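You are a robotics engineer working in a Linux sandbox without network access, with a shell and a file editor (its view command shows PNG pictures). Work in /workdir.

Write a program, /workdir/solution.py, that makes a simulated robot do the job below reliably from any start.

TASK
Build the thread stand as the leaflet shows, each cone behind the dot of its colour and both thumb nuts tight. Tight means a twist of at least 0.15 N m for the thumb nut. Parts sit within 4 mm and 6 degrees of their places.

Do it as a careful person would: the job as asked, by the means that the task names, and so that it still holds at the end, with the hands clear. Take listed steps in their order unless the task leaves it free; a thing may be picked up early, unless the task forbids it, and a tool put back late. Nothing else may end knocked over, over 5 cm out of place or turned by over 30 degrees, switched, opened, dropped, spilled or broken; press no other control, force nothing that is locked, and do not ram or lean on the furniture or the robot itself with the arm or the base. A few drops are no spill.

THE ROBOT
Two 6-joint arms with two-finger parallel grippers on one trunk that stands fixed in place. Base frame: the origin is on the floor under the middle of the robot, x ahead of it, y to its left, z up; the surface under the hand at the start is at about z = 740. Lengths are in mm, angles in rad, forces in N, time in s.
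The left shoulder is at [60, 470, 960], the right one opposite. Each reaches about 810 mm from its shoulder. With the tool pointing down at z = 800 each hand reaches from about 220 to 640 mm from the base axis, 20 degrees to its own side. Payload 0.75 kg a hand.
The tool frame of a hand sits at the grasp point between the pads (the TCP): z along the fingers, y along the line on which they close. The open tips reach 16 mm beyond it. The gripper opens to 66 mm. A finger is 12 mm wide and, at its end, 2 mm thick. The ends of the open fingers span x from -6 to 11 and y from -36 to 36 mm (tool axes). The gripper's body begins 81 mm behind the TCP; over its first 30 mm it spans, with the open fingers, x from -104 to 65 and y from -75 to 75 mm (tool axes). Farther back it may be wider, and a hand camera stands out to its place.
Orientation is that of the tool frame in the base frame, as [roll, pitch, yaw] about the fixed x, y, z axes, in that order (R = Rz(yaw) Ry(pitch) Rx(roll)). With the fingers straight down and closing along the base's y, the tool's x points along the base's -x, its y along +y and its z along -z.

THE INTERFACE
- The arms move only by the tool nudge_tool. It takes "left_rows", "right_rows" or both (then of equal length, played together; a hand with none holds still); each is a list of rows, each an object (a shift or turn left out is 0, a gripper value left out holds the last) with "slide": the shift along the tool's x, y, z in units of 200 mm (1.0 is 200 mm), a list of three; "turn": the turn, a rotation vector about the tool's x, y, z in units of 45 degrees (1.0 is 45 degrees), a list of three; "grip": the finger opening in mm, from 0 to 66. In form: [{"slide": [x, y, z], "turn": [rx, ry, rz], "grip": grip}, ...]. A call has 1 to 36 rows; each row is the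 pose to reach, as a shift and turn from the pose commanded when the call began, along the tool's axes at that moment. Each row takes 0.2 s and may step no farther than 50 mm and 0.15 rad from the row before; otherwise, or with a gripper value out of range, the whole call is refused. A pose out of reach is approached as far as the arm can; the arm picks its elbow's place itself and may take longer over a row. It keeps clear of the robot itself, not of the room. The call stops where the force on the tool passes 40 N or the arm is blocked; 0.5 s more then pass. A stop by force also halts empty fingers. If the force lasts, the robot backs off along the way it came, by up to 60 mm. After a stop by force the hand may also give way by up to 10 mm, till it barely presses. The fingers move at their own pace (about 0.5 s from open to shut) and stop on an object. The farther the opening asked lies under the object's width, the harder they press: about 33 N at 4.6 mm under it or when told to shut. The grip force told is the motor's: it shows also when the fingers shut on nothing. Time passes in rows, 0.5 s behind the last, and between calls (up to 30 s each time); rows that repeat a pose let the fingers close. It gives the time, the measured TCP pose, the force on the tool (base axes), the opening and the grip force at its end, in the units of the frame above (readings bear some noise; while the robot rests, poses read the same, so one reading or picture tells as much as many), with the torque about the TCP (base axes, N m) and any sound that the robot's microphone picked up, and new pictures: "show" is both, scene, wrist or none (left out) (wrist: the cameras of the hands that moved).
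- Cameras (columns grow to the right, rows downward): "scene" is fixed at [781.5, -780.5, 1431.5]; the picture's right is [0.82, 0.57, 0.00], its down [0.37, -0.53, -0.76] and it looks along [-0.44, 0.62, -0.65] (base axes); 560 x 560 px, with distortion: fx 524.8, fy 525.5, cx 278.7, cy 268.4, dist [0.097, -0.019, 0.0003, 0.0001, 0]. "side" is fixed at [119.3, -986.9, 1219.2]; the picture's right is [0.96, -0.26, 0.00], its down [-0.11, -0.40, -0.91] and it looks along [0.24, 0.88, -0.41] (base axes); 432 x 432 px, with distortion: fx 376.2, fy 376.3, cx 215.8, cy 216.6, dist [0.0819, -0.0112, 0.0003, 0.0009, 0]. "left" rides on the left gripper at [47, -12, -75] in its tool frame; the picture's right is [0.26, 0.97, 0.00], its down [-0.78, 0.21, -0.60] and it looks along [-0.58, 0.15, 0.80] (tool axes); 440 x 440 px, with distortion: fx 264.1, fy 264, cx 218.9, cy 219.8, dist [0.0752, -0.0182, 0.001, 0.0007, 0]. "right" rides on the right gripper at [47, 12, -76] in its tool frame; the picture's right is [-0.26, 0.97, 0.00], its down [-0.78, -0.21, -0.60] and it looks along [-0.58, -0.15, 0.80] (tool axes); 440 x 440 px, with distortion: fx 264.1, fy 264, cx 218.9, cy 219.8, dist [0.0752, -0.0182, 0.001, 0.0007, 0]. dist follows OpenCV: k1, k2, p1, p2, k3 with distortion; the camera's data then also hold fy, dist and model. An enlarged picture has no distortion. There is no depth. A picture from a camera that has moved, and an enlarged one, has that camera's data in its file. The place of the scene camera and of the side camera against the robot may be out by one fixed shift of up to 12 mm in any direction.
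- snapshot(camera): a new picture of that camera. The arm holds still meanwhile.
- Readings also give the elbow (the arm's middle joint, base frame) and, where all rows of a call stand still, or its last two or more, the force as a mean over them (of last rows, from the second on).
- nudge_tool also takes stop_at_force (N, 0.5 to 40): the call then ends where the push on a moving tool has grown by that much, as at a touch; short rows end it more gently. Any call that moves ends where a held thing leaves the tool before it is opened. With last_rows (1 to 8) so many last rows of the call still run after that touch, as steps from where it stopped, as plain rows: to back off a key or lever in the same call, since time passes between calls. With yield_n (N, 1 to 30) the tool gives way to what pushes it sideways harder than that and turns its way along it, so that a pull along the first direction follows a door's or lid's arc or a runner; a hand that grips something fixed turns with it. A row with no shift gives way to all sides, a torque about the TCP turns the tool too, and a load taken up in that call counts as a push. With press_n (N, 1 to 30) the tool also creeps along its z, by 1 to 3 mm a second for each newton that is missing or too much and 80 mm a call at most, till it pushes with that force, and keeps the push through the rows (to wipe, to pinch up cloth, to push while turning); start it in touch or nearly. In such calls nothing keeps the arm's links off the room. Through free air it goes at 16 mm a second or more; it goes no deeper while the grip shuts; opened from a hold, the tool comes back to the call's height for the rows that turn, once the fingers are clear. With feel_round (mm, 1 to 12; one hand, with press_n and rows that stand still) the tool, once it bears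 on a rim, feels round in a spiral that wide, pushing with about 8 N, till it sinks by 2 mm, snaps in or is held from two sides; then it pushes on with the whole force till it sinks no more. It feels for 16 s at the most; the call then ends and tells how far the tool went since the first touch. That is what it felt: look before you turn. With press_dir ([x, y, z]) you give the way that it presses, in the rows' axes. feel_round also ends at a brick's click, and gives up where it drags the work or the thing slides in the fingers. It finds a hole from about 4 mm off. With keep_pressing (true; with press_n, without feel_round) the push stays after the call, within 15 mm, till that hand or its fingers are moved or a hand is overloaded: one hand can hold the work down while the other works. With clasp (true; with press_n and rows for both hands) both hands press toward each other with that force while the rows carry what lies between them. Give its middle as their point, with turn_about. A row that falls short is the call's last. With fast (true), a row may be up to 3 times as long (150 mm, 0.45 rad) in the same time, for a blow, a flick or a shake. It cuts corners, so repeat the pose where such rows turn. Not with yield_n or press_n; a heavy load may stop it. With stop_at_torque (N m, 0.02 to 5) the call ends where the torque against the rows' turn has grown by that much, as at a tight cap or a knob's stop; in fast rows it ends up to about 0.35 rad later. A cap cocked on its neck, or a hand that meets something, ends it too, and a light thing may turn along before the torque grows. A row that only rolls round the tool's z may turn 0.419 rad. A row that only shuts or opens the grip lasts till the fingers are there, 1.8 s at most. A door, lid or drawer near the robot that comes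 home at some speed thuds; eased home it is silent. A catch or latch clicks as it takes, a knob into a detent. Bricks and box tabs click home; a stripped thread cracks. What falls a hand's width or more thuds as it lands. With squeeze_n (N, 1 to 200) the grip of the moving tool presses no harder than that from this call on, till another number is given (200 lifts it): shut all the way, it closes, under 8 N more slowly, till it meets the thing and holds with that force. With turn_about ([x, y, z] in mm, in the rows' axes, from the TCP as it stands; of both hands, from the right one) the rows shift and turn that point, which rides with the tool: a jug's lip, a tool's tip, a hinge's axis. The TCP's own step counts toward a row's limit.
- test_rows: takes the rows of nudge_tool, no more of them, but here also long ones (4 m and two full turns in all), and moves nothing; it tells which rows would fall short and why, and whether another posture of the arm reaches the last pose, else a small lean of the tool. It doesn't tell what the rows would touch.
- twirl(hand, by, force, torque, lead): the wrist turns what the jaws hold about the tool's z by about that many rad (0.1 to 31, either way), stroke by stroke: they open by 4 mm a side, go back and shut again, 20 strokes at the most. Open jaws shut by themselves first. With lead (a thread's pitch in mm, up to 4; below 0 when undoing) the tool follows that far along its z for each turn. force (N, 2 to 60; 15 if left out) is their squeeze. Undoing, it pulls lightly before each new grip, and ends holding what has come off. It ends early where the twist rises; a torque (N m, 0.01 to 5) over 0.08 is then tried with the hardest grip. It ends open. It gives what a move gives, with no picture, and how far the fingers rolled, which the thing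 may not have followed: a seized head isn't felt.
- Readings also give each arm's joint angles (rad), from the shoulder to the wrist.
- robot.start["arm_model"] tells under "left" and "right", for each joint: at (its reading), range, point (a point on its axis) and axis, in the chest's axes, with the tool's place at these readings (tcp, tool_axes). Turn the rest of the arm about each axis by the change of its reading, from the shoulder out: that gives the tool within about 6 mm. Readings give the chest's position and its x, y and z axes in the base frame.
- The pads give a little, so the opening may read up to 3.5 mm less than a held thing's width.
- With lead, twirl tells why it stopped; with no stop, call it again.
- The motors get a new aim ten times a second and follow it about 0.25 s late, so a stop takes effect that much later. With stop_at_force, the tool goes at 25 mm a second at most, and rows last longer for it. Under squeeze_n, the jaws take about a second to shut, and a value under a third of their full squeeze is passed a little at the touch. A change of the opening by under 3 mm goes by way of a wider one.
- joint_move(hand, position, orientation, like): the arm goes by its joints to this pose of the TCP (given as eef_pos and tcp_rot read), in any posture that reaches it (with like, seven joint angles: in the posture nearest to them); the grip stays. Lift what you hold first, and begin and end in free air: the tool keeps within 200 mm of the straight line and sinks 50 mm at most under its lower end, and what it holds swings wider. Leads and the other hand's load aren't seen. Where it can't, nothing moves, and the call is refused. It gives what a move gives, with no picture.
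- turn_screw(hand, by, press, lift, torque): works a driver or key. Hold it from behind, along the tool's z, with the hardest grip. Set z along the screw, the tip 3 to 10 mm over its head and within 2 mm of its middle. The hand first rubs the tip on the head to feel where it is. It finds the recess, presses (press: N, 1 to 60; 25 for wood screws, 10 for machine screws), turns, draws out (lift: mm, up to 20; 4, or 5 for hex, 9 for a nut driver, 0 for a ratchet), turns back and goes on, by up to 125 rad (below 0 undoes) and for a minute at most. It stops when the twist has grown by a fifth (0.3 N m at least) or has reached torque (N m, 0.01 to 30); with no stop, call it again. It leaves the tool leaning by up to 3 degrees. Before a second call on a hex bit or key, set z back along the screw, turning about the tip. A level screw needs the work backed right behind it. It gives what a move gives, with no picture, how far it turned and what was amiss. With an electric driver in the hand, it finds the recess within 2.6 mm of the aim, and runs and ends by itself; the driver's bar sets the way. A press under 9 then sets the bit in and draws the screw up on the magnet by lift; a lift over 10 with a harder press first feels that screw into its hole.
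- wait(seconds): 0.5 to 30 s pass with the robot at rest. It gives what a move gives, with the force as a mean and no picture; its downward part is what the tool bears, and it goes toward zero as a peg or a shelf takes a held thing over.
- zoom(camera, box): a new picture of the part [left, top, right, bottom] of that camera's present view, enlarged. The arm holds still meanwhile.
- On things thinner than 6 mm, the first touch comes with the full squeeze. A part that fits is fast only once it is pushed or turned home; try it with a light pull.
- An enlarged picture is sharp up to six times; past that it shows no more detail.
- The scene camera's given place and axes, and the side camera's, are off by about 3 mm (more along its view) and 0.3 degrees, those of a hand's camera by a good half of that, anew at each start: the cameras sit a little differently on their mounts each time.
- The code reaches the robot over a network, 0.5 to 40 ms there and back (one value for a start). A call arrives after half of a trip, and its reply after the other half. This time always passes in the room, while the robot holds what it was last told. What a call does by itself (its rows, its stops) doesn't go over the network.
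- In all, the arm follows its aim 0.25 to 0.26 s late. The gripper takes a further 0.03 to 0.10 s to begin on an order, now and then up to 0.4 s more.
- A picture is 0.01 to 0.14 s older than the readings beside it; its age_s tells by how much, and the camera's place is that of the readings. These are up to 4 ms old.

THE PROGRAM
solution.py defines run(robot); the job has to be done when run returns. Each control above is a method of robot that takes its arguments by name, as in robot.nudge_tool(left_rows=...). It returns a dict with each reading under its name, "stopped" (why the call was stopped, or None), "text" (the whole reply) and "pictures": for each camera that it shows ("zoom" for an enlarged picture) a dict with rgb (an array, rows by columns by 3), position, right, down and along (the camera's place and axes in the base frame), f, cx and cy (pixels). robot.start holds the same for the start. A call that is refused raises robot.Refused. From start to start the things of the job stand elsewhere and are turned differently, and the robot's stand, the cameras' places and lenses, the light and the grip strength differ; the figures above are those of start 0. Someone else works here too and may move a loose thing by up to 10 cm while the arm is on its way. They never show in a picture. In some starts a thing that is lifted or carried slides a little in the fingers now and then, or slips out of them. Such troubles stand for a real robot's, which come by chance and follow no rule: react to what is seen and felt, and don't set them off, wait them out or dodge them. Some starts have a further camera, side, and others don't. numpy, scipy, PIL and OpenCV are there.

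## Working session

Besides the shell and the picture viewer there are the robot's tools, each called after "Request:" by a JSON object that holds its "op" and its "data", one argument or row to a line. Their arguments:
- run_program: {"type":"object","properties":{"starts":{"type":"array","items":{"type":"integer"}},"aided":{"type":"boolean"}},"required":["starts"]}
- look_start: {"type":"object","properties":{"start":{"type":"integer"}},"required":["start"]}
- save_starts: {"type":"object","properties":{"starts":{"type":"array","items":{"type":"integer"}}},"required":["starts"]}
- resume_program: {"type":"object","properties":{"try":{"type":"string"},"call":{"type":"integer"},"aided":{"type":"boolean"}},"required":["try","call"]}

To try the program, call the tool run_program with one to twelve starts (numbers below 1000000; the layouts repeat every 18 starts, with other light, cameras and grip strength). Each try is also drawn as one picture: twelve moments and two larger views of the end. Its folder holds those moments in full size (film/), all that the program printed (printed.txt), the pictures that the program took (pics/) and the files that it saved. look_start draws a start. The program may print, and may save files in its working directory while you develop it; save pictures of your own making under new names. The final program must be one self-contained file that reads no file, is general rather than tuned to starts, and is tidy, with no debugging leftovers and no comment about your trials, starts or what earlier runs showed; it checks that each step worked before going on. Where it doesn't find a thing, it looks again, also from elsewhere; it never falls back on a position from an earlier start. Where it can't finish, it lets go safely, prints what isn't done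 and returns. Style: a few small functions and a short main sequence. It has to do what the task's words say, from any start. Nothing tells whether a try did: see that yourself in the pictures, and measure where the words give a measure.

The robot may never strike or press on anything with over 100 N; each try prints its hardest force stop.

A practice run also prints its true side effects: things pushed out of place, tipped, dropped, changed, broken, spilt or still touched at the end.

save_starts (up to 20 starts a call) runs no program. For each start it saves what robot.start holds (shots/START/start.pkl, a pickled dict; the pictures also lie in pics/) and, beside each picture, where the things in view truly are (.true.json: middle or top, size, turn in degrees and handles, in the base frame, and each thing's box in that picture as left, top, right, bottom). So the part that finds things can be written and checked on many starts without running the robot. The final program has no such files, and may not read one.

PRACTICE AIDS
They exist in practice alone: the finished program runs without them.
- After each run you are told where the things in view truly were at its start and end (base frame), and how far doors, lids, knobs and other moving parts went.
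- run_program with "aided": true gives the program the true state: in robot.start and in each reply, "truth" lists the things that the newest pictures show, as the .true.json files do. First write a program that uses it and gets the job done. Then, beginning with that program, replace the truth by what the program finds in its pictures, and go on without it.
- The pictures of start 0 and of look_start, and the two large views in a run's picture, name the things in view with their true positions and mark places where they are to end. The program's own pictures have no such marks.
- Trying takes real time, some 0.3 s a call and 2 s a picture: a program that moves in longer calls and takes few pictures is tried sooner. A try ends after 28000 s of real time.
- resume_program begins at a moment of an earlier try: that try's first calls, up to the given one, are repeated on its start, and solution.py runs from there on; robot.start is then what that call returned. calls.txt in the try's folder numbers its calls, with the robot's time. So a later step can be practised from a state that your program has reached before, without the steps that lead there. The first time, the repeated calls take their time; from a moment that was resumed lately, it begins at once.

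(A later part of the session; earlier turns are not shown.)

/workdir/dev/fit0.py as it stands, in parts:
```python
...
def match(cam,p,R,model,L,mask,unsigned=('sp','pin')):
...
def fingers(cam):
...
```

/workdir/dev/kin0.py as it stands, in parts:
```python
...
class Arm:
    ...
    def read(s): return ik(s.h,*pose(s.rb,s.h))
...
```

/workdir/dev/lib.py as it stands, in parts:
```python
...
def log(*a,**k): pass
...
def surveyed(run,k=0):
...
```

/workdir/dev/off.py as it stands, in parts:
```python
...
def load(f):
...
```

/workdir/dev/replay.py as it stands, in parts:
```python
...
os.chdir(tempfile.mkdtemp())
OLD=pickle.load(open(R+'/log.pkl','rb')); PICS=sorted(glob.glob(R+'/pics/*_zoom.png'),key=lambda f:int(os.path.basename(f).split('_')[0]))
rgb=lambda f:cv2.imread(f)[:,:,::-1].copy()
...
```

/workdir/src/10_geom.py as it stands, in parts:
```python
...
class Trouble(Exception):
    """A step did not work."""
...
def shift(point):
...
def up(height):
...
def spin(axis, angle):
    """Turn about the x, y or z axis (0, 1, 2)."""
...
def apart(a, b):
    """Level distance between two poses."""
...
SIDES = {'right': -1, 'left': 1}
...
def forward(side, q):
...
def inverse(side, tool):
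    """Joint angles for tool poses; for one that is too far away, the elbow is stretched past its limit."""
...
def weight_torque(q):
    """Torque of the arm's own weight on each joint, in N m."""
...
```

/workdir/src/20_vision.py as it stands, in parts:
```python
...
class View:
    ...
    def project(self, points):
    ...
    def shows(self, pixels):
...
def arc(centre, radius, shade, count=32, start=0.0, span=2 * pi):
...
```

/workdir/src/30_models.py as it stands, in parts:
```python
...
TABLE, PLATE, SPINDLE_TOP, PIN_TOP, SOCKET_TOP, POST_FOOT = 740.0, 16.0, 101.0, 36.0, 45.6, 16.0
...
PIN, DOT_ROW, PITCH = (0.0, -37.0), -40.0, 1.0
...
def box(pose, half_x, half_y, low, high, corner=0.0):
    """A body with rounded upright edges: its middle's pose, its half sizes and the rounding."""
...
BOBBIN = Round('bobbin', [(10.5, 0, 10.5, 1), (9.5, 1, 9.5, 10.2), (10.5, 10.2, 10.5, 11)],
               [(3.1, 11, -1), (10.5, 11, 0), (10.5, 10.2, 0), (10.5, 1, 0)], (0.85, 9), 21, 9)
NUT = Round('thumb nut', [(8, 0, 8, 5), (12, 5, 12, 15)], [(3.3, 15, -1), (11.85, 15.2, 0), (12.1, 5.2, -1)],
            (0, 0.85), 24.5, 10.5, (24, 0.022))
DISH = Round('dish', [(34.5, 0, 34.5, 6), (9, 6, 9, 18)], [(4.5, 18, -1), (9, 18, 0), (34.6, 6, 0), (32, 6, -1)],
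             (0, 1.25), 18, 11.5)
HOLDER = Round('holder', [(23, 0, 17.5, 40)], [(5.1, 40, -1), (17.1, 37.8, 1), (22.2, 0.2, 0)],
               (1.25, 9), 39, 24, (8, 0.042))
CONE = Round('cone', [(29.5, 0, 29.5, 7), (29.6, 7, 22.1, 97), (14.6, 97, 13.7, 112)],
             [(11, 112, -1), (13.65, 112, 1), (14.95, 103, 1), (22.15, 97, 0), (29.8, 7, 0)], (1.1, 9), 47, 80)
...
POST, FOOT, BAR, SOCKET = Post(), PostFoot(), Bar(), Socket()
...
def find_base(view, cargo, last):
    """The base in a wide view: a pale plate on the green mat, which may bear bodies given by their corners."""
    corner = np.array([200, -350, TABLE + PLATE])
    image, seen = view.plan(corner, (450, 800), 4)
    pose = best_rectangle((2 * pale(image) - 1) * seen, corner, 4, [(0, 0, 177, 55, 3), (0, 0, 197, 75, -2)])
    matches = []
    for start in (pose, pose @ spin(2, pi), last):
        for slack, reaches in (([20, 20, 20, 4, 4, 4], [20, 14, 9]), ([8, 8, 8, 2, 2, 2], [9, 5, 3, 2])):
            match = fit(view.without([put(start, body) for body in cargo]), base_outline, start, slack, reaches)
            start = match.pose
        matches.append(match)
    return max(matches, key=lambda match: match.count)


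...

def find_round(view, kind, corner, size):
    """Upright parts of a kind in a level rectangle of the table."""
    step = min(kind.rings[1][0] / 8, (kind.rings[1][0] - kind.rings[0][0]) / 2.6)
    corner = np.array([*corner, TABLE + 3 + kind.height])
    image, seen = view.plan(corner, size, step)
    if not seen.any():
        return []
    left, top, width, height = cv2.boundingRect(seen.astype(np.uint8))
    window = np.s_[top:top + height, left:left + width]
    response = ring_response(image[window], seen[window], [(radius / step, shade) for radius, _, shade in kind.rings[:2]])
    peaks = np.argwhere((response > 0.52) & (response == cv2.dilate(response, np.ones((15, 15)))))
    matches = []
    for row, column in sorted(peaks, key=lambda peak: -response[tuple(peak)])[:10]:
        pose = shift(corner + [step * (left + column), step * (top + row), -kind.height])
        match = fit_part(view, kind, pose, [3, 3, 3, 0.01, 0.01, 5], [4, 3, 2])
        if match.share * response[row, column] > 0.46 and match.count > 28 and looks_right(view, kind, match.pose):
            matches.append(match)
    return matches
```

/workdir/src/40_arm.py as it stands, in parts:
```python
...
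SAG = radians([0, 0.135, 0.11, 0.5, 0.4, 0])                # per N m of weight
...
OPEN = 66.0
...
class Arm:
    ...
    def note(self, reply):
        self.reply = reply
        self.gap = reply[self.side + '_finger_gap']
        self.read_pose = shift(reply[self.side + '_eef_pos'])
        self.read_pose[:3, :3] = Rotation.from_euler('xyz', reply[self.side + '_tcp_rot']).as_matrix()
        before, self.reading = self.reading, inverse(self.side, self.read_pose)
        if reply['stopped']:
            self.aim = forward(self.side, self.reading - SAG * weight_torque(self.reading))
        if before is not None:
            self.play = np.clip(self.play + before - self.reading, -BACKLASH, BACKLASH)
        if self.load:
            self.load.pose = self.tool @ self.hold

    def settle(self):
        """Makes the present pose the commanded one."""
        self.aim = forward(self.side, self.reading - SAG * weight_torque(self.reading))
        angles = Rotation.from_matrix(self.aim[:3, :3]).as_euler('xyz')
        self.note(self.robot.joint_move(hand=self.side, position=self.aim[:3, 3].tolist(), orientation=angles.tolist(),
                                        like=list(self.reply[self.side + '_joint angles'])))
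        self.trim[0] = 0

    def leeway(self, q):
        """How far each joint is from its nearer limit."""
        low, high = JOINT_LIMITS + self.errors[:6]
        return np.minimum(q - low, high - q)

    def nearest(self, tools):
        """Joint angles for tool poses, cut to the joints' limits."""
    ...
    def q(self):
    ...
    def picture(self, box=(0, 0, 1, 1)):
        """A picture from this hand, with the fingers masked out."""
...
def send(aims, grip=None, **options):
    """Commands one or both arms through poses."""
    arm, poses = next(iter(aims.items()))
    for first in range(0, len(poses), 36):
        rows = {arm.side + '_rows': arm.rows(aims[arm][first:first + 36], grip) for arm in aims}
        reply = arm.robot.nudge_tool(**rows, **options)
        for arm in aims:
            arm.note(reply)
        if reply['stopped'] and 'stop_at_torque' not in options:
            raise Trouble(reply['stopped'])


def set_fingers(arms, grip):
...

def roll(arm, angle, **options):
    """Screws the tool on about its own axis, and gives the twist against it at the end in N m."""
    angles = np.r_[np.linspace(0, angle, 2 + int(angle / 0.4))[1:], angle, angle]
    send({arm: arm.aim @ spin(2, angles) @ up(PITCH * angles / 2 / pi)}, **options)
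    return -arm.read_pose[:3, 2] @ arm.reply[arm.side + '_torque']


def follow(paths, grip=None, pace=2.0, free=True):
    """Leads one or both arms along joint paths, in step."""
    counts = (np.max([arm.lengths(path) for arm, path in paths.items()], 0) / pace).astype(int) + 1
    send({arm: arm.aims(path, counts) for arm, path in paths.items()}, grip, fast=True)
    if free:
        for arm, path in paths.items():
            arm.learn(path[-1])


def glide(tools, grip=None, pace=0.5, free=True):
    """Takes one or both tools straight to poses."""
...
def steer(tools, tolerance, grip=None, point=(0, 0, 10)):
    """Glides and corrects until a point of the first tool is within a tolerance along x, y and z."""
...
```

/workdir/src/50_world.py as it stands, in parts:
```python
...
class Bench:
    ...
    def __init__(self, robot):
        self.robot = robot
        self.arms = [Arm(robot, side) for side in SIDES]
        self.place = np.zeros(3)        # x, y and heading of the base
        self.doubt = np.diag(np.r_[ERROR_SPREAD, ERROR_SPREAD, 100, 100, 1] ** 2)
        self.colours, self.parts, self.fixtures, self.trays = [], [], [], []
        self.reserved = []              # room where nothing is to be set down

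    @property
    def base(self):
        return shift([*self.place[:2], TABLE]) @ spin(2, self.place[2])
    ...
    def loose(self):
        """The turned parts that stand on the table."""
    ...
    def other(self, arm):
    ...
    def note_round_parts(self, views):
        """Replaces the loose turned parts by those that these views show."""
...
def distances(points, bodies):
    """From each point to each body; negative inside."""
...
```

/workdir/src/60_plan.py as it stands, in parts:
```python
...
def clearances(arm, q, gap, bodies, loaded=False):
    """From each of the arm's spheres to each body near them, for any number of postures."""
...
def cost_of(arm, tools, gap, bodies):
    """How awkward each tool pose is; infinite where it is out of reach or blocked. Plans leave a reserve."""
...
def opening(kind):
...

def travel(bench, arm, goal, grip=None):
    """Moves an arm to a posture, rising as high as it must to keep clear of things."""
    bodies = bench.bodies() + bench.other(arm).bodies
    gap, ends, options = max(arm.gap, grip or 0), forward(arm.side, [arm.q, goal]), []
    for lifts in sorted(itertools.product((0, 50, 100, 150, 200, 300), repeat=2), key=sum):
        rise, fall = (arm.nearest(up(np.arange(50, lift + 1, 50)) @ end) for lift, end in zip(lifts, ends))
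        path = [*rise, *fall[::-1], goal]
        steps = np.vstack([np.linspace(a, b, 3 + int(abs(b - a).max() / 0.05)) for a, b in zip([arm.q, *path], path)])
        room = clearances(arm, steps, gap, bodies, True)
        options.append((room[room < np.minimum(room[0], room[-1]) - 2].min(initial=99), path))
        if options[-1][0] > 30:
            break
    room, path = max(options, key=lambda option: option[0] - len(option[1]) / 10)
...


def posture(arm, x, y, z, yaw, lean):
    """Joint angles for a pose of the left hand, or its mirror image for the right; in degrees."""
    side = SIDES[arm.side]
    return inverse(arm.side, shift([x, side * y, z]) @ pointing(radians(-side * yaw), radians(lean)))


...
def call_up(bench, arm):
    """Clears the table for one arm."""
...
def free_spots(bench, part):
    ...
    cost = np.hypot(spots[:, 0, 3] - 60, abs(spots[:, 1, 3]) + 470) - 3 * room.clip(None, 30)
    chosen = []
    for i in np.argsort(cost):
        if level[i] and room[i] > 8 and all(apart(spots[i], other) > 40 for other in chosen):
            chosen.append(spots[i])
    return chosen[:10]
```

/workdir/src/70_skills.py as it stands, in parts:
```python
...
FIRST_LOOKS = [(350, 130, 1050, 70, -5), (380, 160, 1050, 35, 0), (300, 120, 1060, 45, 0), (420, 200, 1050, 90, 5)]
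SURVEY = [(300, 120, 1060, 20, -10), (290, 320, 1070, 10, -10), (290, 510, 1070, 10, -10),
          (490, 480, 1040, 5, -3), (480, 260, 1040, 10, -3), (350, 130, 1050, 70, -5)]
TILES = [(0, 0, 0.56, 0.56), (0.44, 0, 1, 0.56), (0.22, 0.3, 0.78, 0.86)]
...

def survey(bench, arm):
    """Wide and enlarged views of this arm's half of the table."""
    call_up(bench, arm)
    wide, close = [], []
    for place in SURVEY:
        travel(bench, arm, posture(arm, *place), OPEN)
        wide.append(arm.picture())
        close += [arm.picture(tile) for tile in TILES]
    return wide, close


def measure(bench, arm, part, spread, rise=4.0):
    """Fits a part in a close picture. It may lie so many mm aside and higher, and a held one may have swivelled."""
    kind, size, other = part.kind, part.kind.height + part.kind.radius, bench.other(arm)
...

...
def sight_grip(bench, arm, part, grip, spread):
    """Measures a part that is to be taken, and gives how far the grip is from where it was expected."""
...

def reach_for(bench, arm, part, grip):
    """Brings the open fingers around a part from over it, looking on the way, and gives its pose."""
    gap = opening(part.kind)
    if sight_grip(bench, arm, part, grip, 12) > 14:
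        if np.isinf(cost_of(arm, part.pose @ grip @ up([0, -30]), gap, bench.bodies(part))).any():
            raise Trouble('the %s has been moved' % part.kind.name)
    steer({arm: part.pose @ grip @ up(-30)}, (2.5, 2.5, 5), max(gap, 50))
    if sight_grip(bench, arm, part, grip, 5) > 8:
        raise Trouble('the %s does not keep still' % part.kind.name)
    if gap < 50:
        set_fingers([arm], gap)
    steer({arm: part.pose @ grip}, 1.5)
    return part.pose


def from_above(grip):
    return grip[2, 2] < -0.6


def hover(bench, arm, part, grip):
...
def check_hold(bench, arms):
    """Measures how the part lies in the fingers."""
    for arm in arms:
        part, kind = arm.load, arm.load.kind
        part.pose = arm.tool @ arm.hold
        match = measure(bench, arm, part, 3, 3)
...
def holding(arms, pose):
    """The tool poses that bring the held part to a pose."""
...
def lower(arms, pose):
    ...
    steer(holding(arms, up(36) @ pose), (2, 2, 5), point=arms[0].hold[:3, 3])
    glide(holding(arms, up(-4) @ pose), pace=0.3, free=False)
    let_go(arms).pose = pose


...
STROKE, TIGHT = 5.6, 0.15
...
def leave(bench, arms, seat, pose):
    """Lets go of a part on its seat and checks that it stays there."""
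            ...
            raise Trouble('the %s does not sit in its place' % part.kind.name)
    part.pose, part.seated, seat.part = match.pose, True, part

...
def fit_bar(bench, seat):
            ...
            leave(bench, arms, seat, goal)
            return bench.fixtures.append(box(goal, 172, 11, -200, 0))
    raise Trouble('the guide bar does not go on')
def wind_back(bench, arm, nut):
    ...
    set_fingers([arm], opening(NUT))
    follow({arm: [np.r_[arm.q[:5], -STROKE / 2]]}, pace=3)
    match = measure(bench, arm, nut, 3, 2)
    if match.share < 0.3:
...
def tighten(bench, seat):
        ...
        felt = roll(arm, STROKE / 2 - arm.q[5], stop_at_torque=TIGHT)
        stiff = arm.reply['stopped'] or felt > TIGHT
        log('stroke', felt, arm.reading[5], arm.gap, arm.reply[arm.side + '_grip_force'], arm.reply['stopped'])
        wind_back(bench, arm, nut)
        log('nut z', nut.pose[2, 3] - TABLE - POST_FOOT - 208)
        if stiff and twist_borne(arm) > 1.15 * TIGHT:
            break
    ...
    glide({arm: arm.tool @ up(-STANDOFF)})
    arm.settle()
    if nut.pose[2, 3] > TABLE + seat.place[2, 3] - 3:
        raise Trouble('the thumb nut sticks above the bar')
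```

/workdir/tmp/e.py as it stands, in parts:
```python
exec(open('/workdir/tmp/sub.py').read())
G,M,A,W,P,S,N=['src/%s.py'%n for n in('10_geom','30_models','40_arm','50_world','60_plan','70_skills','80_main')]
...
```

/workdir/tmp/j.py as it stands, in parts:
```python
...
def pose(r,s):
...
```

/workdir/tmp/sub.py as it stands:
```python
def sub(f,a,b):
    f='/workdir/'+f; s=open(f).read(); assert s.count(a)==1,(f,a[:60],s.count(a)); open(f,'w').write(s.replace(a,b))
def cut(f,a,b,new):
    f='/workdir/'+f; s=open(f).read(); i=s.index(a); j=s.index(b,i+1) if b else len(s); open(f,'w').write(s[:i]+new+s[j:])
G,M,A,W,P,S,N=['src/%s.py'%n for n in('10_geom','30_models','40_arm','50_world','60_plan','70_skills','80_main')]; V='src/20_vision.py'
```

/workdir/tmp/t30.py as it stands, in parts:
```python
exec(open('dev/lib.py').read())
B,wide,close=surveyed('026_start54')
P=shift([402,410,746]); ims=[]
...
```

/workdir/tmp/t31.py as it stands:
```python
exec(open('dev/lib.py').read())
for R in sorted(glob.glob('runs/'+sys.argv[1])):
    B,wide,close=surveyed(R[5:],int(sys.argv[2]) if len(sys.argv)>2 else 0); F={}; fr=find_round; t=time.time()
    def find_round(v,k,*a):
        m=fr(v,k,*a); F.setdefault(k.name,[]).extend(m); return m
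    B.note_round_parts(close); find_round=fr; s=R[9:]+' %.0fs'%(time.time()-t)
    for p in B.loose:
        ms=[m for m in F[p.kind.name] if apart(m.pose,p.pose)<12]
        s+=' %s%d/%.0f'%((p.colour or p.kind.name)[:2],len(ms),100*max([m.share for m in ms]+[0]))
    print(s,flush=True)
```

View /workdir/tmp/a.png

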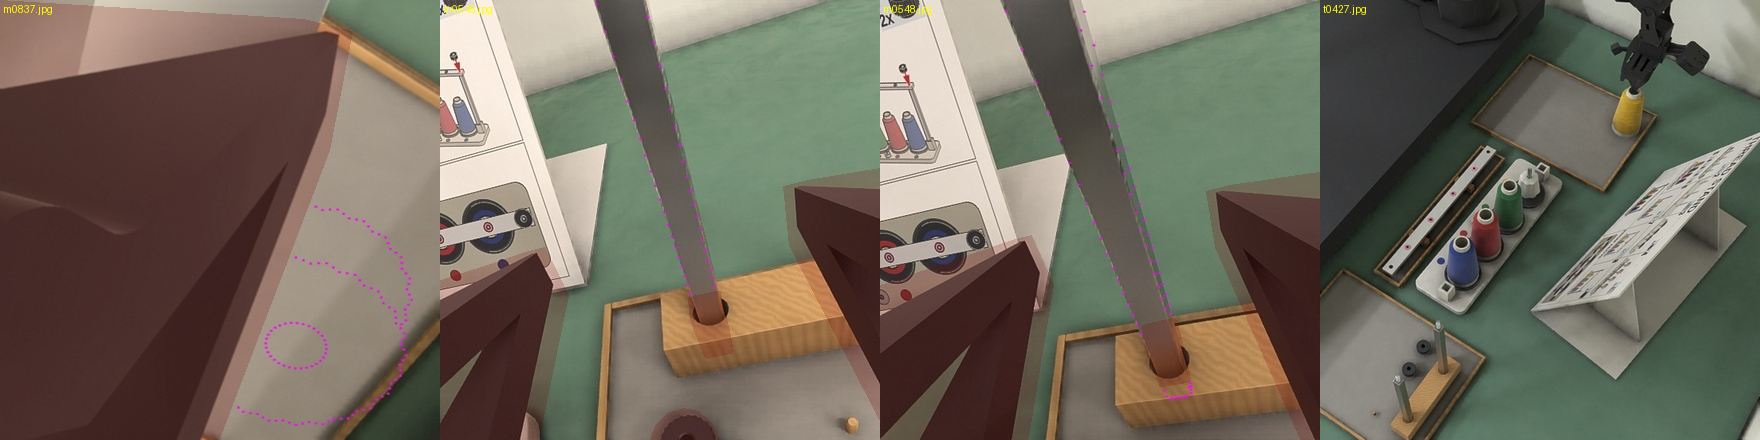

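```bash
cd /workdir && cat > tmp/t32.py <<'E'
exec(open('dev/lib.py').read())
L=pickle.load(open('runs/026_start45/log.pkl','rb'))
for i in (829,836):
    print(i,L[i][2]['text'][:300].replace('\n',' | '))
    for r in L[i][1].get('left_rows',[]): print(np.array(r['slide'])*200,np.array(r['turn'])*pi/4)
for R in sorted(glob.glob('runs/02[56]*')):
    L=pickle.load(open(R+'/log.pkl','rb')); s=''
    for i,(n,k,r,_) in enumerate(L):
        for side in SIDES:
            rows=k.get(side+'_rows',[])
            if len(rows)>9 and i>2 and 'stop_at_torque' in L[i-2][1]:
                s+=' %.0f%s'%(norm(np.subtract(r[side+'_eef_pos'],L[i-1][2][side+'_eef_pos'])),'*'*bool(L[i-2][2]['stopped']))
    print(R[9:],s)
E
python3 tmp/t32.py; awk '$1>=822 && $1<=836' runs/026_start45/out.txt | cut -c1-100
```

```text
829 t: 832.4 | left_eef_pos: [343.9, 160.3, 983.8] | left_tcp_rot: [-3.072, 0.007, -0.517] | left_wrist_force: [-4.8, 5.9, -1.5] | left_mean force: [-4.8, 5.37, -1.61] | left_torque: [-0.03, -0.11, -0.01] | left_finger_gap: 35.3 | left_grip_force: 0.1 | left_joint angles: [0.859, 0.244, 0.0, 1.504, -0.065, 1.421, -2.78
[0. 0. 0.] [ 0. -0.  0.]
836 t: 846.8 | left_eef_pos: [322.7, 141.2, 977.8] | left_tcp_rot: [-3.1, 0.019, -1.241] | left_wrist_force: [-5.7, -6.0, 2.3] | left_torque: [0.07, 0.16, -0.12] | left_finger_gap: 34.0 | left_grip_force: 0.0 | left_joint angles: [0.918, 0.236, 0.0, 1.539, -0.045, 1.372, 2.827] | left_elbow: [137.8, 368.0, 1237.9] | righ
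[-3.07  3.13  7.89] [-0.01  0.   -0.42]
[-3.03  3.19  7.83] [-0.01 -0.   -0.81]
[-2.96  3.24  7.78] [-0.01 -0.   -1.2 ]
[-2.89  3.25  7.75] [-0.01 -0.   -1.6 ]
[-2.82  3.24  7.74] [-0.01 -0.   -1.99]
[-2.77  3.2   7.76] [-0.01 -0.01 -2.38]
[-2.73  3.14  7.79] [-0.01 -0.01 -2.78]
[-2.73  3.07  7.84] [0.01 0.01 3.11]
[-2.75  2.99  7.9 ] [0.   0.01 2.72]
[-2.79  2.93  7.96] [0.   0.01 2.33]
[-2.85  2.89  8.01] [0.   0.01 1.93]
[-2.93  2.87  8.04] [-0.    0.    1.54]
[-2.93  2.87  8.04] [-0.    0.    1.54]
start23  2 0 0 0 1 1 2* 3 5 3 4 2 4 14*
start25  0 1 1 1 1 1 4* 6 2 4 2 4 3 14*
start28  2
start32  1 1 0 1 1 1 4* 1 1 1 1 1 2 12*
start34  0 0 1 0 0 1 0* 1 0 0 1 1 0 1*
start35  1 0 1 1 0 1 5* 1 4 0 3 1 3 20*
start36  3 1 1 1 0 1 1* 1 1 1 0 3 0 2*
start38  2 2 1 2 1 1 0* 3 1 2 1 2 3 2*
start39  1 3 1 1 1 1 6* 1 5 5 3 1 3 13*
start40  0 1 0 0 1 0 5* 2 1 3 1 2 4 5*
start42 
start44 
start45  1 1 1 1 2 1 28* 1 1 1 0 0 0 5*
start47  1 1 0 0 0 0 1* 0 0 1 1 2 1 5*
start48 
start49 
start51 
start54 
start55  4 2 2 3 3 3 1* 5 6 3 3 5 3 6*
start59  1 2 3 1 0 2 1* 2 4 2 3 1 3 8*
start60  2 1 1 1 1 1 0* 5 2 3 2 4 2 2*
start62 
start64  1 1 0 1 1 0 1* 1 0 2 2 2 2 3*
start70  1 1 2 0 1 1 0 1 1 1 1 1
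822 820s stroke 0.06 2.79 23.80 33.40 None
825 824s measure thumb nut left 0.58 103 [ 1. -0.9 0.3] 1.24
826 827s steer [ 0.1 -0.1 1.3]
826 827s nut z 0.97
828 831s stroke 0.04 2.79 23.10 33.40 None
831 836s measure thumb nut left 0.56 96 [-0.5 0.9 -2.3] 0.48
832 838s steer [-1. 0.8 -0.1]
832 838s nut z -1.35
834 842s stroke -0.15 1.93 23.80 33.20 stopped in row 15 (left hand): the torque grew by the amount 
```

```bash
cd /workdir
cat > tmp/t33.py <<'E'
exec(open('dev/lib.py').read())
B,wide,close=surveyed('026_start54')
G=np.array([(x,y) for x in range(220,701,40) for y in range(-680,681,40)],float)
ring=arc((0,0,0),16,0,6)[:,:3]
def cover(arm,place):
    k=B.arms.index(arm); out=[]
    T=forward(arm.side,posture(arm,*place))@arm.mount
    for z in (858,760):
        P=np.c_[G,np.full(len(G),z)]; ok=np.zeros(len(G),bool)
        for v in close[18*k:18*k+3]:
            v.pose=T; ok|=v.shows(v.project(P[:,None]+ring)).all(1)
        d=P-T[:3,3]; out.append(ok&(norm(d[:,:2],axis=1)<-d[:,2]*0.85))
    return np.array(out)
def both(p): return sum(cover(a,p).astype(int) for a in B.arms)
def show(S):
    c=sum(both(p) for p in S).reshape(2,13,-1)
    for i in range(13)[::-1]: print(220+40*i,''.join(map(str,c[0,i,::-1].clip(0,9))),''.join(map(str,c[1,i,::-1].clip(0,9))))
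show(SURVEY)
arm=B.arms[1]; arm.errors[:]=0
C=[(x,y,z,yaw,l) for x in (240,290,340,390,440,490) for y in range(60,561,50) for z in (1050,1080) for yaw in (-30,0,30,60,90) for l in (0,-10,-20)]
C=[p for p in C if arm.leeway(posture(arm,*p)).min()>0.12]; print(len(C))
K=np.array([both(p) for p in C]); W=np.where((G[:,0]<=620)&(abs(G[:,1])<=560),1,.3)
f=lambda c:((1-0.45**c)*W).sum((-1,-2))
rng=np.random.default_rng(0); best=(0,)
for rep in range(6):
    S=list(rng.integers(len(C),size=8))
    for it in range(32):
        S.pop(0); S.append(f(K[S].sum(0)+K).argmax())
    best=max(best,(f(K[S].sum(0)),sorted(C[i] for i in S)))
print(best); show(best[1])
E
python3 tmp/t33.py
```

```text
700 00000000000000000000000000000000000 00111111111111000000011111111111100
660 00001110000000000000000000001110000 00111111111111000000011111111111100
620 00011110011110000000001111001111000 00111110111221000000012211101111100
580 00011110011110000000001111001111000 10123331222222110101122222213332101
540 01011121011111000000011111012111010 12223344434342113431134343444332221
500 11112222232223211011232223322221111 12223344334343345454334344344332221
460 01222224322323222422332322342222210 11222344333343344434334333344322211
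420 00211112211212223432221211221111200 11221223332222333433322222333212211
380 00011111122012223232221022111111000 00221122222222333233322222222112210
340 10112201122112222222221122110221101 11222222222122333233322122222222211
300 11112211122112220002221122111221111 11222223333223331113332233332222211
260 11112222212222222222222221222221111 11222222333222333233322233322222211
220 11111222111110022222001111122211111 11122222232222333233322223222222111
1594
(np.float64(608.8745499546875), [(240, 510, 1080, 90, -20), (290, 160, 1080, 90, -20), (340, 160, 1080, 0, -20), (390, 410, 1080, 0, -20), (390, 460, 1080, 90, -20), (440, 160, 1080, 60, 0), (490, 310, 1080, 90, -20), (490, 460, 1080, 60, -20)])
700 00000012210000000000000000221000000 11112323332210011011001223333321211
660 01100112210000000000000001221100110 12223333332232222223223223333332221
620 01121133312121110001112121333212111 22333433344455333233355445333433322
580 11223333323322311011322332333332221 22333433466664343434346666433433322
540 11233333325433321212333453333333211 13344434676663343434336667643444331
500 01223333444443321212334454433332210 23344444556654454445445665544444332
460 00334333334443321012334543333333300 13334344445554343634345554444343331
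420 11132333222333312222334332333323111 11333343544355544444555354534333311
380 02123333423423322222332422433332121 22344444445544433433444553445444222
340 02233344443422323232322434444433220 22334545455544444444444555454543322
300 02233333334222244444222243333333220 22333545555554356665345556554533322
260 01223322223222233433222232222332210 22233445454333345654333345454433222
220 00222211222221002220012222211222200 12233332223333233433233332223333221
```

```bash
cd /workdir && python3 - <<'E'
s=open('tmp/t33.py').read()
s=s.replace("show(SURVEY)\n","").replace("for z in (1050,1080)","for z in (1060,)")
s=s[:s.index("rng=")]+'''
rng=np.random.default_rng(0); best=(0,); K0=sum(both(p) for p in SURVEY)
for rep in range(6):
    S=list(rng.integers(len(C),size=3))
    for it in range(12):
        S.pop(0); S.append(f(K0+K[S].sum(0)+K).argmax())
    best=max(best,(f(K0+K[S].sum(0)),sorted(C[i] for i in S)))
print(best); show(best[1]+SURVEY)
'''
exec(s)
E
cat > tmp/t34.py <<'E'
exec(open('dev/lib.py').read())
import inspect
src=open('src/30_models.py').read(); src=src[src.index('def find_round'):].replace('response > 0.52','response > 0.42').replace('> 0.46','> 0.2').replace('matches.append(match)','match.r=response[row,column]; matches.append(match)')
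D={}; exec(src,globals(),D); loose=D['find_round']
for R in sorted(glob.glob('runs/'+sys.argv[1])):
    B,wide,close=surveyed(R[5:]); F={}
    def find_round(v,k,*a):
        m=loose(v,k,*a); F.setdefault(k,[]).extend(m); return [x for x in m if x.r>0.52 and x.r*x.share>0.46]
    B.note_round_parts(close); s=R[9:]; order=[POST,BAR,CONE,DISH,HOLDER,NUT,BOBBIN]
    for k in F:
        sc=lambda m:m.r*m.share
        true=min(max(sc(m) for m in F[k] if apart(m.pose,p.pose)<12) for p in B.loose if p.kind is k)
        false=max([(sc(m),m.share,*m.pose[:2,3]) for m in F[k] if distances(m.pose[None,:3,3]+[0,0,6],[b for p in B.parts if order.index(p.kind)<=order.index(k) for b in p.bodies]).min()>8]+[(0,0,0,0)])
        s+=' | %s %.2f'%(k.name[:2],true)+(' F %.2f %.2f %.0f,%.0f'%false if false[0] else '')
    print(s,flush=True)
E
(python3 tmp/t34.py '025*' > tmp/o1.txt &) ; python3 tmp/t34.py '026*' > tmp/o2.txt; sleep 8; cat tmp/o1.txt tmp/o2.txt
```

```text
812
(np.float64(582.3180800928907), [(340, 110, 1060, 0, -20), (440, 410, 1060, 0, -20), (490, 260, 1060, 90, -20)])
700 00000000111000000000000011100000000 00122333332111001010011123333322100
660 00001122211000000000000011222110000 00222233332111111011111123333222200
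620 00012222222110100001101122222221000 00222232332343222222234323323222200
580 00012222222221110001112222222221000 10134453434444332323344443435443101
540 01012232222233220002233222223221010 12234456646564336663356564665443221
500 11112333443445433033454434533321111 12224456546565568686556565565442221
460 01222335433545444444554533453322210 11223456544565567666556544565432211
420 01322223433323433433432333432222310 22332335554444555665544444554323322
380 00122222244113333233332144222222110 11332233444443443234434444433223321
340 10223312233123332223332133221332201 22333333444343544245534344433333322
300 11223311133223332223332233111332211 22333335655334553335543355653333322
260 11112222223333333433333332222221111 12333323455333555455533355432333322
220 11111222112221122222112221122211111 12122223343333444444433334332222121
start23 | co 0.68 | di 0.77 | ho 0.90 | th 0.74 | bo 0.79
start25 | co 0.65 | di 0.85 | ho 0.87 | th 0.74 | bo 0.86
start28 | co 0.71 | di 0.81 | ho 0.93 | th 0.78 | bo 0.94
start32 | co 0.64 | di 0.74 | ho 0.83 | th 0.73 | bo 0.77
start34 | co 0.65 | di 0.75 | ho 0.82 | th 0.74 | bo 0.85
start35 | co 0.68 | di 0.72 | ho 0.90 | th 0.76 | bo 0.83
start36 | co 0.49 | di 0.78 | ho 0.75 | th 0.68 | bo 0.81
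start38 | co 0.69 | di 0.71 | ho 0.92 | th 0.78 | bo 0.85
start39 | co 0.56 | di 0.83 | ho 0.72 | th 0.77 | bo 0.89
start40 | co 0.64 | di 0.82 | ho 0.85 | th 0.75 | bo 0.94
start42 | co 0.64 | di 0.85 | ho 0.85 | th 0.77 | bo 0.82
start44 | co 0.59 | di 0.68 | ho 0.89 | th 0.70 | bo 0.74
start45 | co 0.61 | di 0.84 | ho 0.80 | th 0.76 | bo 0.88
start47 | co 0.65 | di 0.76 | ho 0.89 | th 0.76 | bo 0.88
start48 | co 0.61 | di 0.74 | ho 0.77 | th 0.46 | bo 0.85
start49 | co 0.56 | di 0.81 | ho 0.84 | th 0.69 | bo 0.85
start51 | co 0.68 | di 0.80 | ho 0.90 | th 0.72 | bo 0.82
start54 | co 0.61 F 0.37 0.78 395,413 | di 0.69 | ho 0.74 | th 0.72 | bo 0.79
start55 | co 0.73 | di 0.61 | ho 0.93 | th 0.67 | bo 0.92
start59 | co 0.65 | di 0.82 | ho 0.88 | th 0.79 | bo 0.80
start60 | co 0.66 | di 0.83 | ho 0.86 | th 0.77 | bo 0.92
start62 | co 0.66 | di 0.76 | ho 0.85 | th 0.74 | bo 0.92
start64 | co 0.69 | di 0.61 | ho 0.90 | th 0.76 | bo 0.90
start70 | co 0.70 | di 0.83 | ho 0.90 | th 0.76 | bo 0.87
```

```bash
cd /workdir && n=$(tail -1 runs/026_start49/out.txt | cut -d' ' -f1); python3 tmp/calls.py 026_start49 left $((n-7)) $n | cut -c1-140; tail -12 runs/026_start49/out.txt | cut -c1-120; cp -r src tmp/src026; python3 - <<'E'
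exec(open('tmp/sub.py').read())
# arm
cut(A,'    def settle(self):','    def leeway','''    def settle(self, aim=None):
        """Commands a pose outright; without one, that in which the arm now rests."""
        if aim is None:
            aim, self.trim[0] = forward(self.side, self.reading - SAG * weight_torque(self.reading)), 0
        self.aim, angles = aim, Rotation.from_matrix(aim[:3, :3]).as_euler('xyz')
        self.note(self.robot.joint_move(hand=self.side, position=aim[:3, 3].tolist(), orientation=angles.tolist(),
                                        like=list(self.reply[self.side + '_joint angles'])))

''')
cut(A,'def roll(','def follow(','''def roll(arm, angle, **options):
    """Screws the tool about its own axis, and gives the twist against it at the end in N m; infinite after a stop."""
    start, before = arm.aim, arm.reading[5]
    angles = np.r_[np.linspace(0, angle, 2 + int(abs(angle) / 0.4))[1:], angle, angle]
    send({arm: start @ spin(2, angles) @ up(PITCH * angles / 2 / pi)}, **options)
    if arm.reply['stopped']:
        arm.settle(start @ spin(2, arm.reading[5] - before))
        return np.inf
    return -arm.read_pose[:3, 2] @ arm.reply[arm.side + '_torque']


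''')
sub(A,"""        if reply['stopped']:
            self.aim = forward(self.side, self.reading - SAG * weight_torque(self.reading))
""","")
sub(S,"    follow({arm: [np.r_[arm.q[:5], -STROKE / 2]]}, pace=3)\n","    roll(arm, -STROKE / 2 - arm.q[5])\n")
sub(S,"""        stiff = arm.reply['stopped'] or felt > TIGHT
""","")
sub(S,"if stiff and twist_borne","if felt > TIGHT and twist_borne")
sub(S,"""    arm.settle()
    if nut.pose[2, 3] > TABLE + seat.place[2, 3] - 3:
        raise Trouble('the thumb nut sticks above the bar')""","""    if abs(nut.pose[2, 3] - TABLE - POST_FOOT - 200 - BAR.height) > 3.5:
        raise Trouble('the thumb nut does not lie on the bar')""")
# detection
sub(M,"response > 0.52","response > 0.42")
sub(M,"match.share * response[row, column] > 0.46 and match.count > 28","match.share > 0.55 and match.count > 28")
cut(S,"SURVEY = [","TILES =","""SURVEY = [(300, 120, 1060, 20, -10), (340, 110, 1060, 0, -20), (290, 320, 1070, 10, -10), (290, 510, 1070, 10, -10),
          (440, 410, 1060, 0, -20), (490, 480, 1040, 5, -3), (480, 260, 1040, 10, -3), (490, 260, 1060, 90, -20),
          (350, 130, 1050, 70, -5)]
""")
cut(S,"def survey(","def measure(",'''def survey(bench, arm):
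    """Wide and enlarged views of this arm's half of the table, from other places each time."""
    call_up(bench, arm)
    wide, close = [], []
    for place in SURVEY:
        aside = bench.random.uniform([-30, -50, 0, -25, -5], [20, 0, 0, 25, 5]) * bool(bench.parts)
        travel(bench, arm, posture(arm, *(place + aside)), OPEN)
        wide.append(arm.picture())
        close += [arm.picture(tile) for tile in TILES]
    return wide, close


''')
sub(P,"    return inverse(arm.side, shift([x, side * y, z]) @ pointing","    return arm.nearest(shift([x, side * y, z]) @ pointing")
sub(W,"""        self.reserved = []              # room where nothing is to be set down
""","""        self.reserved = []              # room where nothing is to be set down
        self.missing = []               # parts that were not found again
        self.random = np.random.default_rng(0)
""")
# travel
cut(P,"def travel(","def posture(",'''def room_along(arm, path, gap, bodies):
    """The least clearance on a joint path, leaving out what is as near at one of its ends."""
    steps = np.vstack([np.linspace(a, b, 3 + int(abs(b - a).max() / 0.05)) for a, b in zip(path, path[1:])])
    room = clearances(arm, steps, gap, bodies, True)
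    return room[room < np.minimum(room[0], room[-1]) - 2].min(initial=99)


def way_up(arm, q, gap, bodies):
    """Postures that rise from one, after a step aside if something is close over it."""
    options = []
    for aside in [np.zeros(3), *arc((0, 0, 5), 20, 0, 8)[:, :3], *arc((0, 0, 5), 45, 0, 8)[:, :3]]:
        way = arm.nearest(shift(aside) @ up(np.arange(0 if aside.any() else 50, 301, 50)) @ forward(arm.side, q))
        options.append((min(room_along(arm, [q, *way], gap, bodies), 15) - norm(aside) / 7, way))
        if options[0][0] > 8:
            break
    return max(options, key=lambda option: option[0])[1]


def travel(bench, arm, goal, grip=None):
    """Moves an arm to a posture, rising as high as it must to keep clear of things."""
    bodies, gap, options = bench.bodies() + bench.other(arm).bodies, max(arm.gap, grip or 0), []
    rise, fall = (way_up(arm, end, gap, bodies) for end in (arm.q, goal))
    for first, last in sorted(itertools.product((0, 1, 2, 3, 4, 5, 7), repeat=2), key=sum):
        path = [*rise[:first], *fall[:last][::-1], goal]
        options.append((room_along(arm, [arm.q, *path], gap, bodies), path))
        if options[-1][0] > 30:
            break
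    room, path = max(options, key=lambda option: option[0] - len(option[1]) / 10)
    log('travel', room, len(path), len(rise), len(fall)) if room < 10 or len(rise) + len(fall) > 12 else None
    if room < 0:
        raise Trouble('there is no free way for the %s arm' % arm.side)
    follow({arm: path}, grip, 0.6 if room < 20 else 1.2 if arm.load else 1.8)


''')
sub(P,"""    chosen = []
    for i in np.argsort(cost):
        if level[i] and room[i] > 8 and all(apart(spots[i], other) > 40 for other in chosen):""","""    chosen = []
    for i in np.argsort(cost):
        inside = cv2.pointPolygonTest(bench.worktop, spots[i, :2, 3].tolist(), True) - part.kind.radius
        if level[i] and min(room[i], inside) > 8 and all(apart(spots[i], other) > 40 for other in chosen):""")
# skills
cut(S,"def reach_for(","def from_above(",'''def reach_for(bench, arm, part, grip):
    """Brings the open fingers around a part from over it, looking on the way, and gives its pose."""
    gap, moved = opening(part.kind), sight_grip(bench, arm, part, grip, 12)
    for _ in range(3):
        if moved > 14 and np.isinf(cost_of(arm, part.pose @ grip @ up([0, -30]), gap, bench.bodies(part))).any():
            raise Trouble('the %s has been moved' % part.kind.name)
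        steer({arm: part.pose @ grip @ up(-30)}, (2.5, 2.5, 5), max(gap, 50))
        moved = sight_grip(bench, arm, part, grip, 5)
        if moved < 8:
            break
    else:
        raise Trouble('the %s does not keep still' % part.kind.name)
    if gap < 50:
        set_fingers([arm], gap)
    steer({arm: part.pose @ grip}, 1.5)
    return part.pose


''')
sub(S,'''    """Measures how the part lies in the fingers."""
''','''    """Measures how the part lies in the fingers."""
    if any(arm.has_lost_load() for arm in arms):
        raise Trouble('a part has slipped out of the fingers')
''')
sub(A,"    def leeway(",'''    def has_lost_load(self):
        return self.load and self.gap < self.load.kind.width - 6

    def leeway(''')
sub(S,"""    glide(holding(arms, up(-4) @ pose), pace=0.3, free=False)
""","""    glide(holding(arms, up(-4) @ pose), pace=0.3, free=False)
    glide({arm: arm.tool for arm in arms}, free=False)
""")
sub(S,"part.pose, part.seated, seat.part = match.pose, True, part","part.seated, seat.part = True, part")
sub(S,"box(goal, 172, 11, -200, 0)","box(goal, 172, 17, -200, 0)")
E
python3 tmp/mont.py tmp/a.png 3 600 runs/026_start48/t0658.jpg runs/026_start48/t0694.jpg runs/026_start48/m0646.jpg
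```

```text
1599 nudge 2 1440.7 [402.5, 194.4, 969.7] [ 0.42  0.11  0.    1.9   0.79  0.92 -1.7 ] [-0.5, -0.5, -6.9] 17.2 
1600 nudge 10 1443.2 [282.0, 182.5, 981.4] [ 0.63 -0.22  0.    2.28  0.86  0.73 -1.63] [10.0, -2.2, -1.2] 16.9 
1601 nudge 21 1447.9 [264.6, 180.8, 779.2] [ 0.64  0.4   0.    2.46  1.93  0.62 -2.93] [-4.6, 9.9, 5.5] 16.8 
1602 nudge 2 1448.8 [272.5, 182.8, 779.5] [ 0.62  0.41  0.    2.45  1.92  0.64 -2.96] [-6.2, 4.8, 5.1] 16.9 
1603 nudge 2 1449.7 [271.5, 180.5, 779.2] [ 0.63  0.41  0.    2.45  1.93  0.63 -2.96] [4.7, 2.8, -10.2] 16.8 
1604 nudge 2 1450.7 [269.6, 180.3, 779.5] [ 0.63  0.41  0.    2.46  1.94  0.63 -2.96] [6.4, 2.1, -12.0] 16.8 
1605 nudge 2 1451.6 [270.4, 182.0, 780.4] [ 0.62  0.4   0.    2.46  1.91  0.63 -2.94] [-1.8, 7.6, -8.7] 16.8 
1606 nudge 36 1458.4 [263.1, 169.4, 761.4] [ 0.65  0.51  0.    2.43  2.    0.7  -2.25] [-0.1, 1.8, 3.4] 22.3 stops so far: 1 stopped in row 
1593 1435s steer [-0.7 1.4 -0.1]
1594 1436s steer [-0.7 1.5 -0.1]
1595 1437s steer [-1.4 1.2 0.1]
1596 1438s engage [ 2.1 -0.4 0.1] 5.60 -4.10 16.30
1596 1438s TROUBLE the guide bar does not go on @persist>fit_bar
1596 1438s FAIL the guide bar does not go on
1601 1448s steer [1.6 2.1 1.8]
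1602 1449s steer [-3.5 0.4 0.5]
1603 1450s steer [-3.4 2.1 0.8]
1604 1451s steer [-1.8 2.4 1.5]
1605 1452s steer [-1. 1.1 0.6]
1606 1458s END @
```

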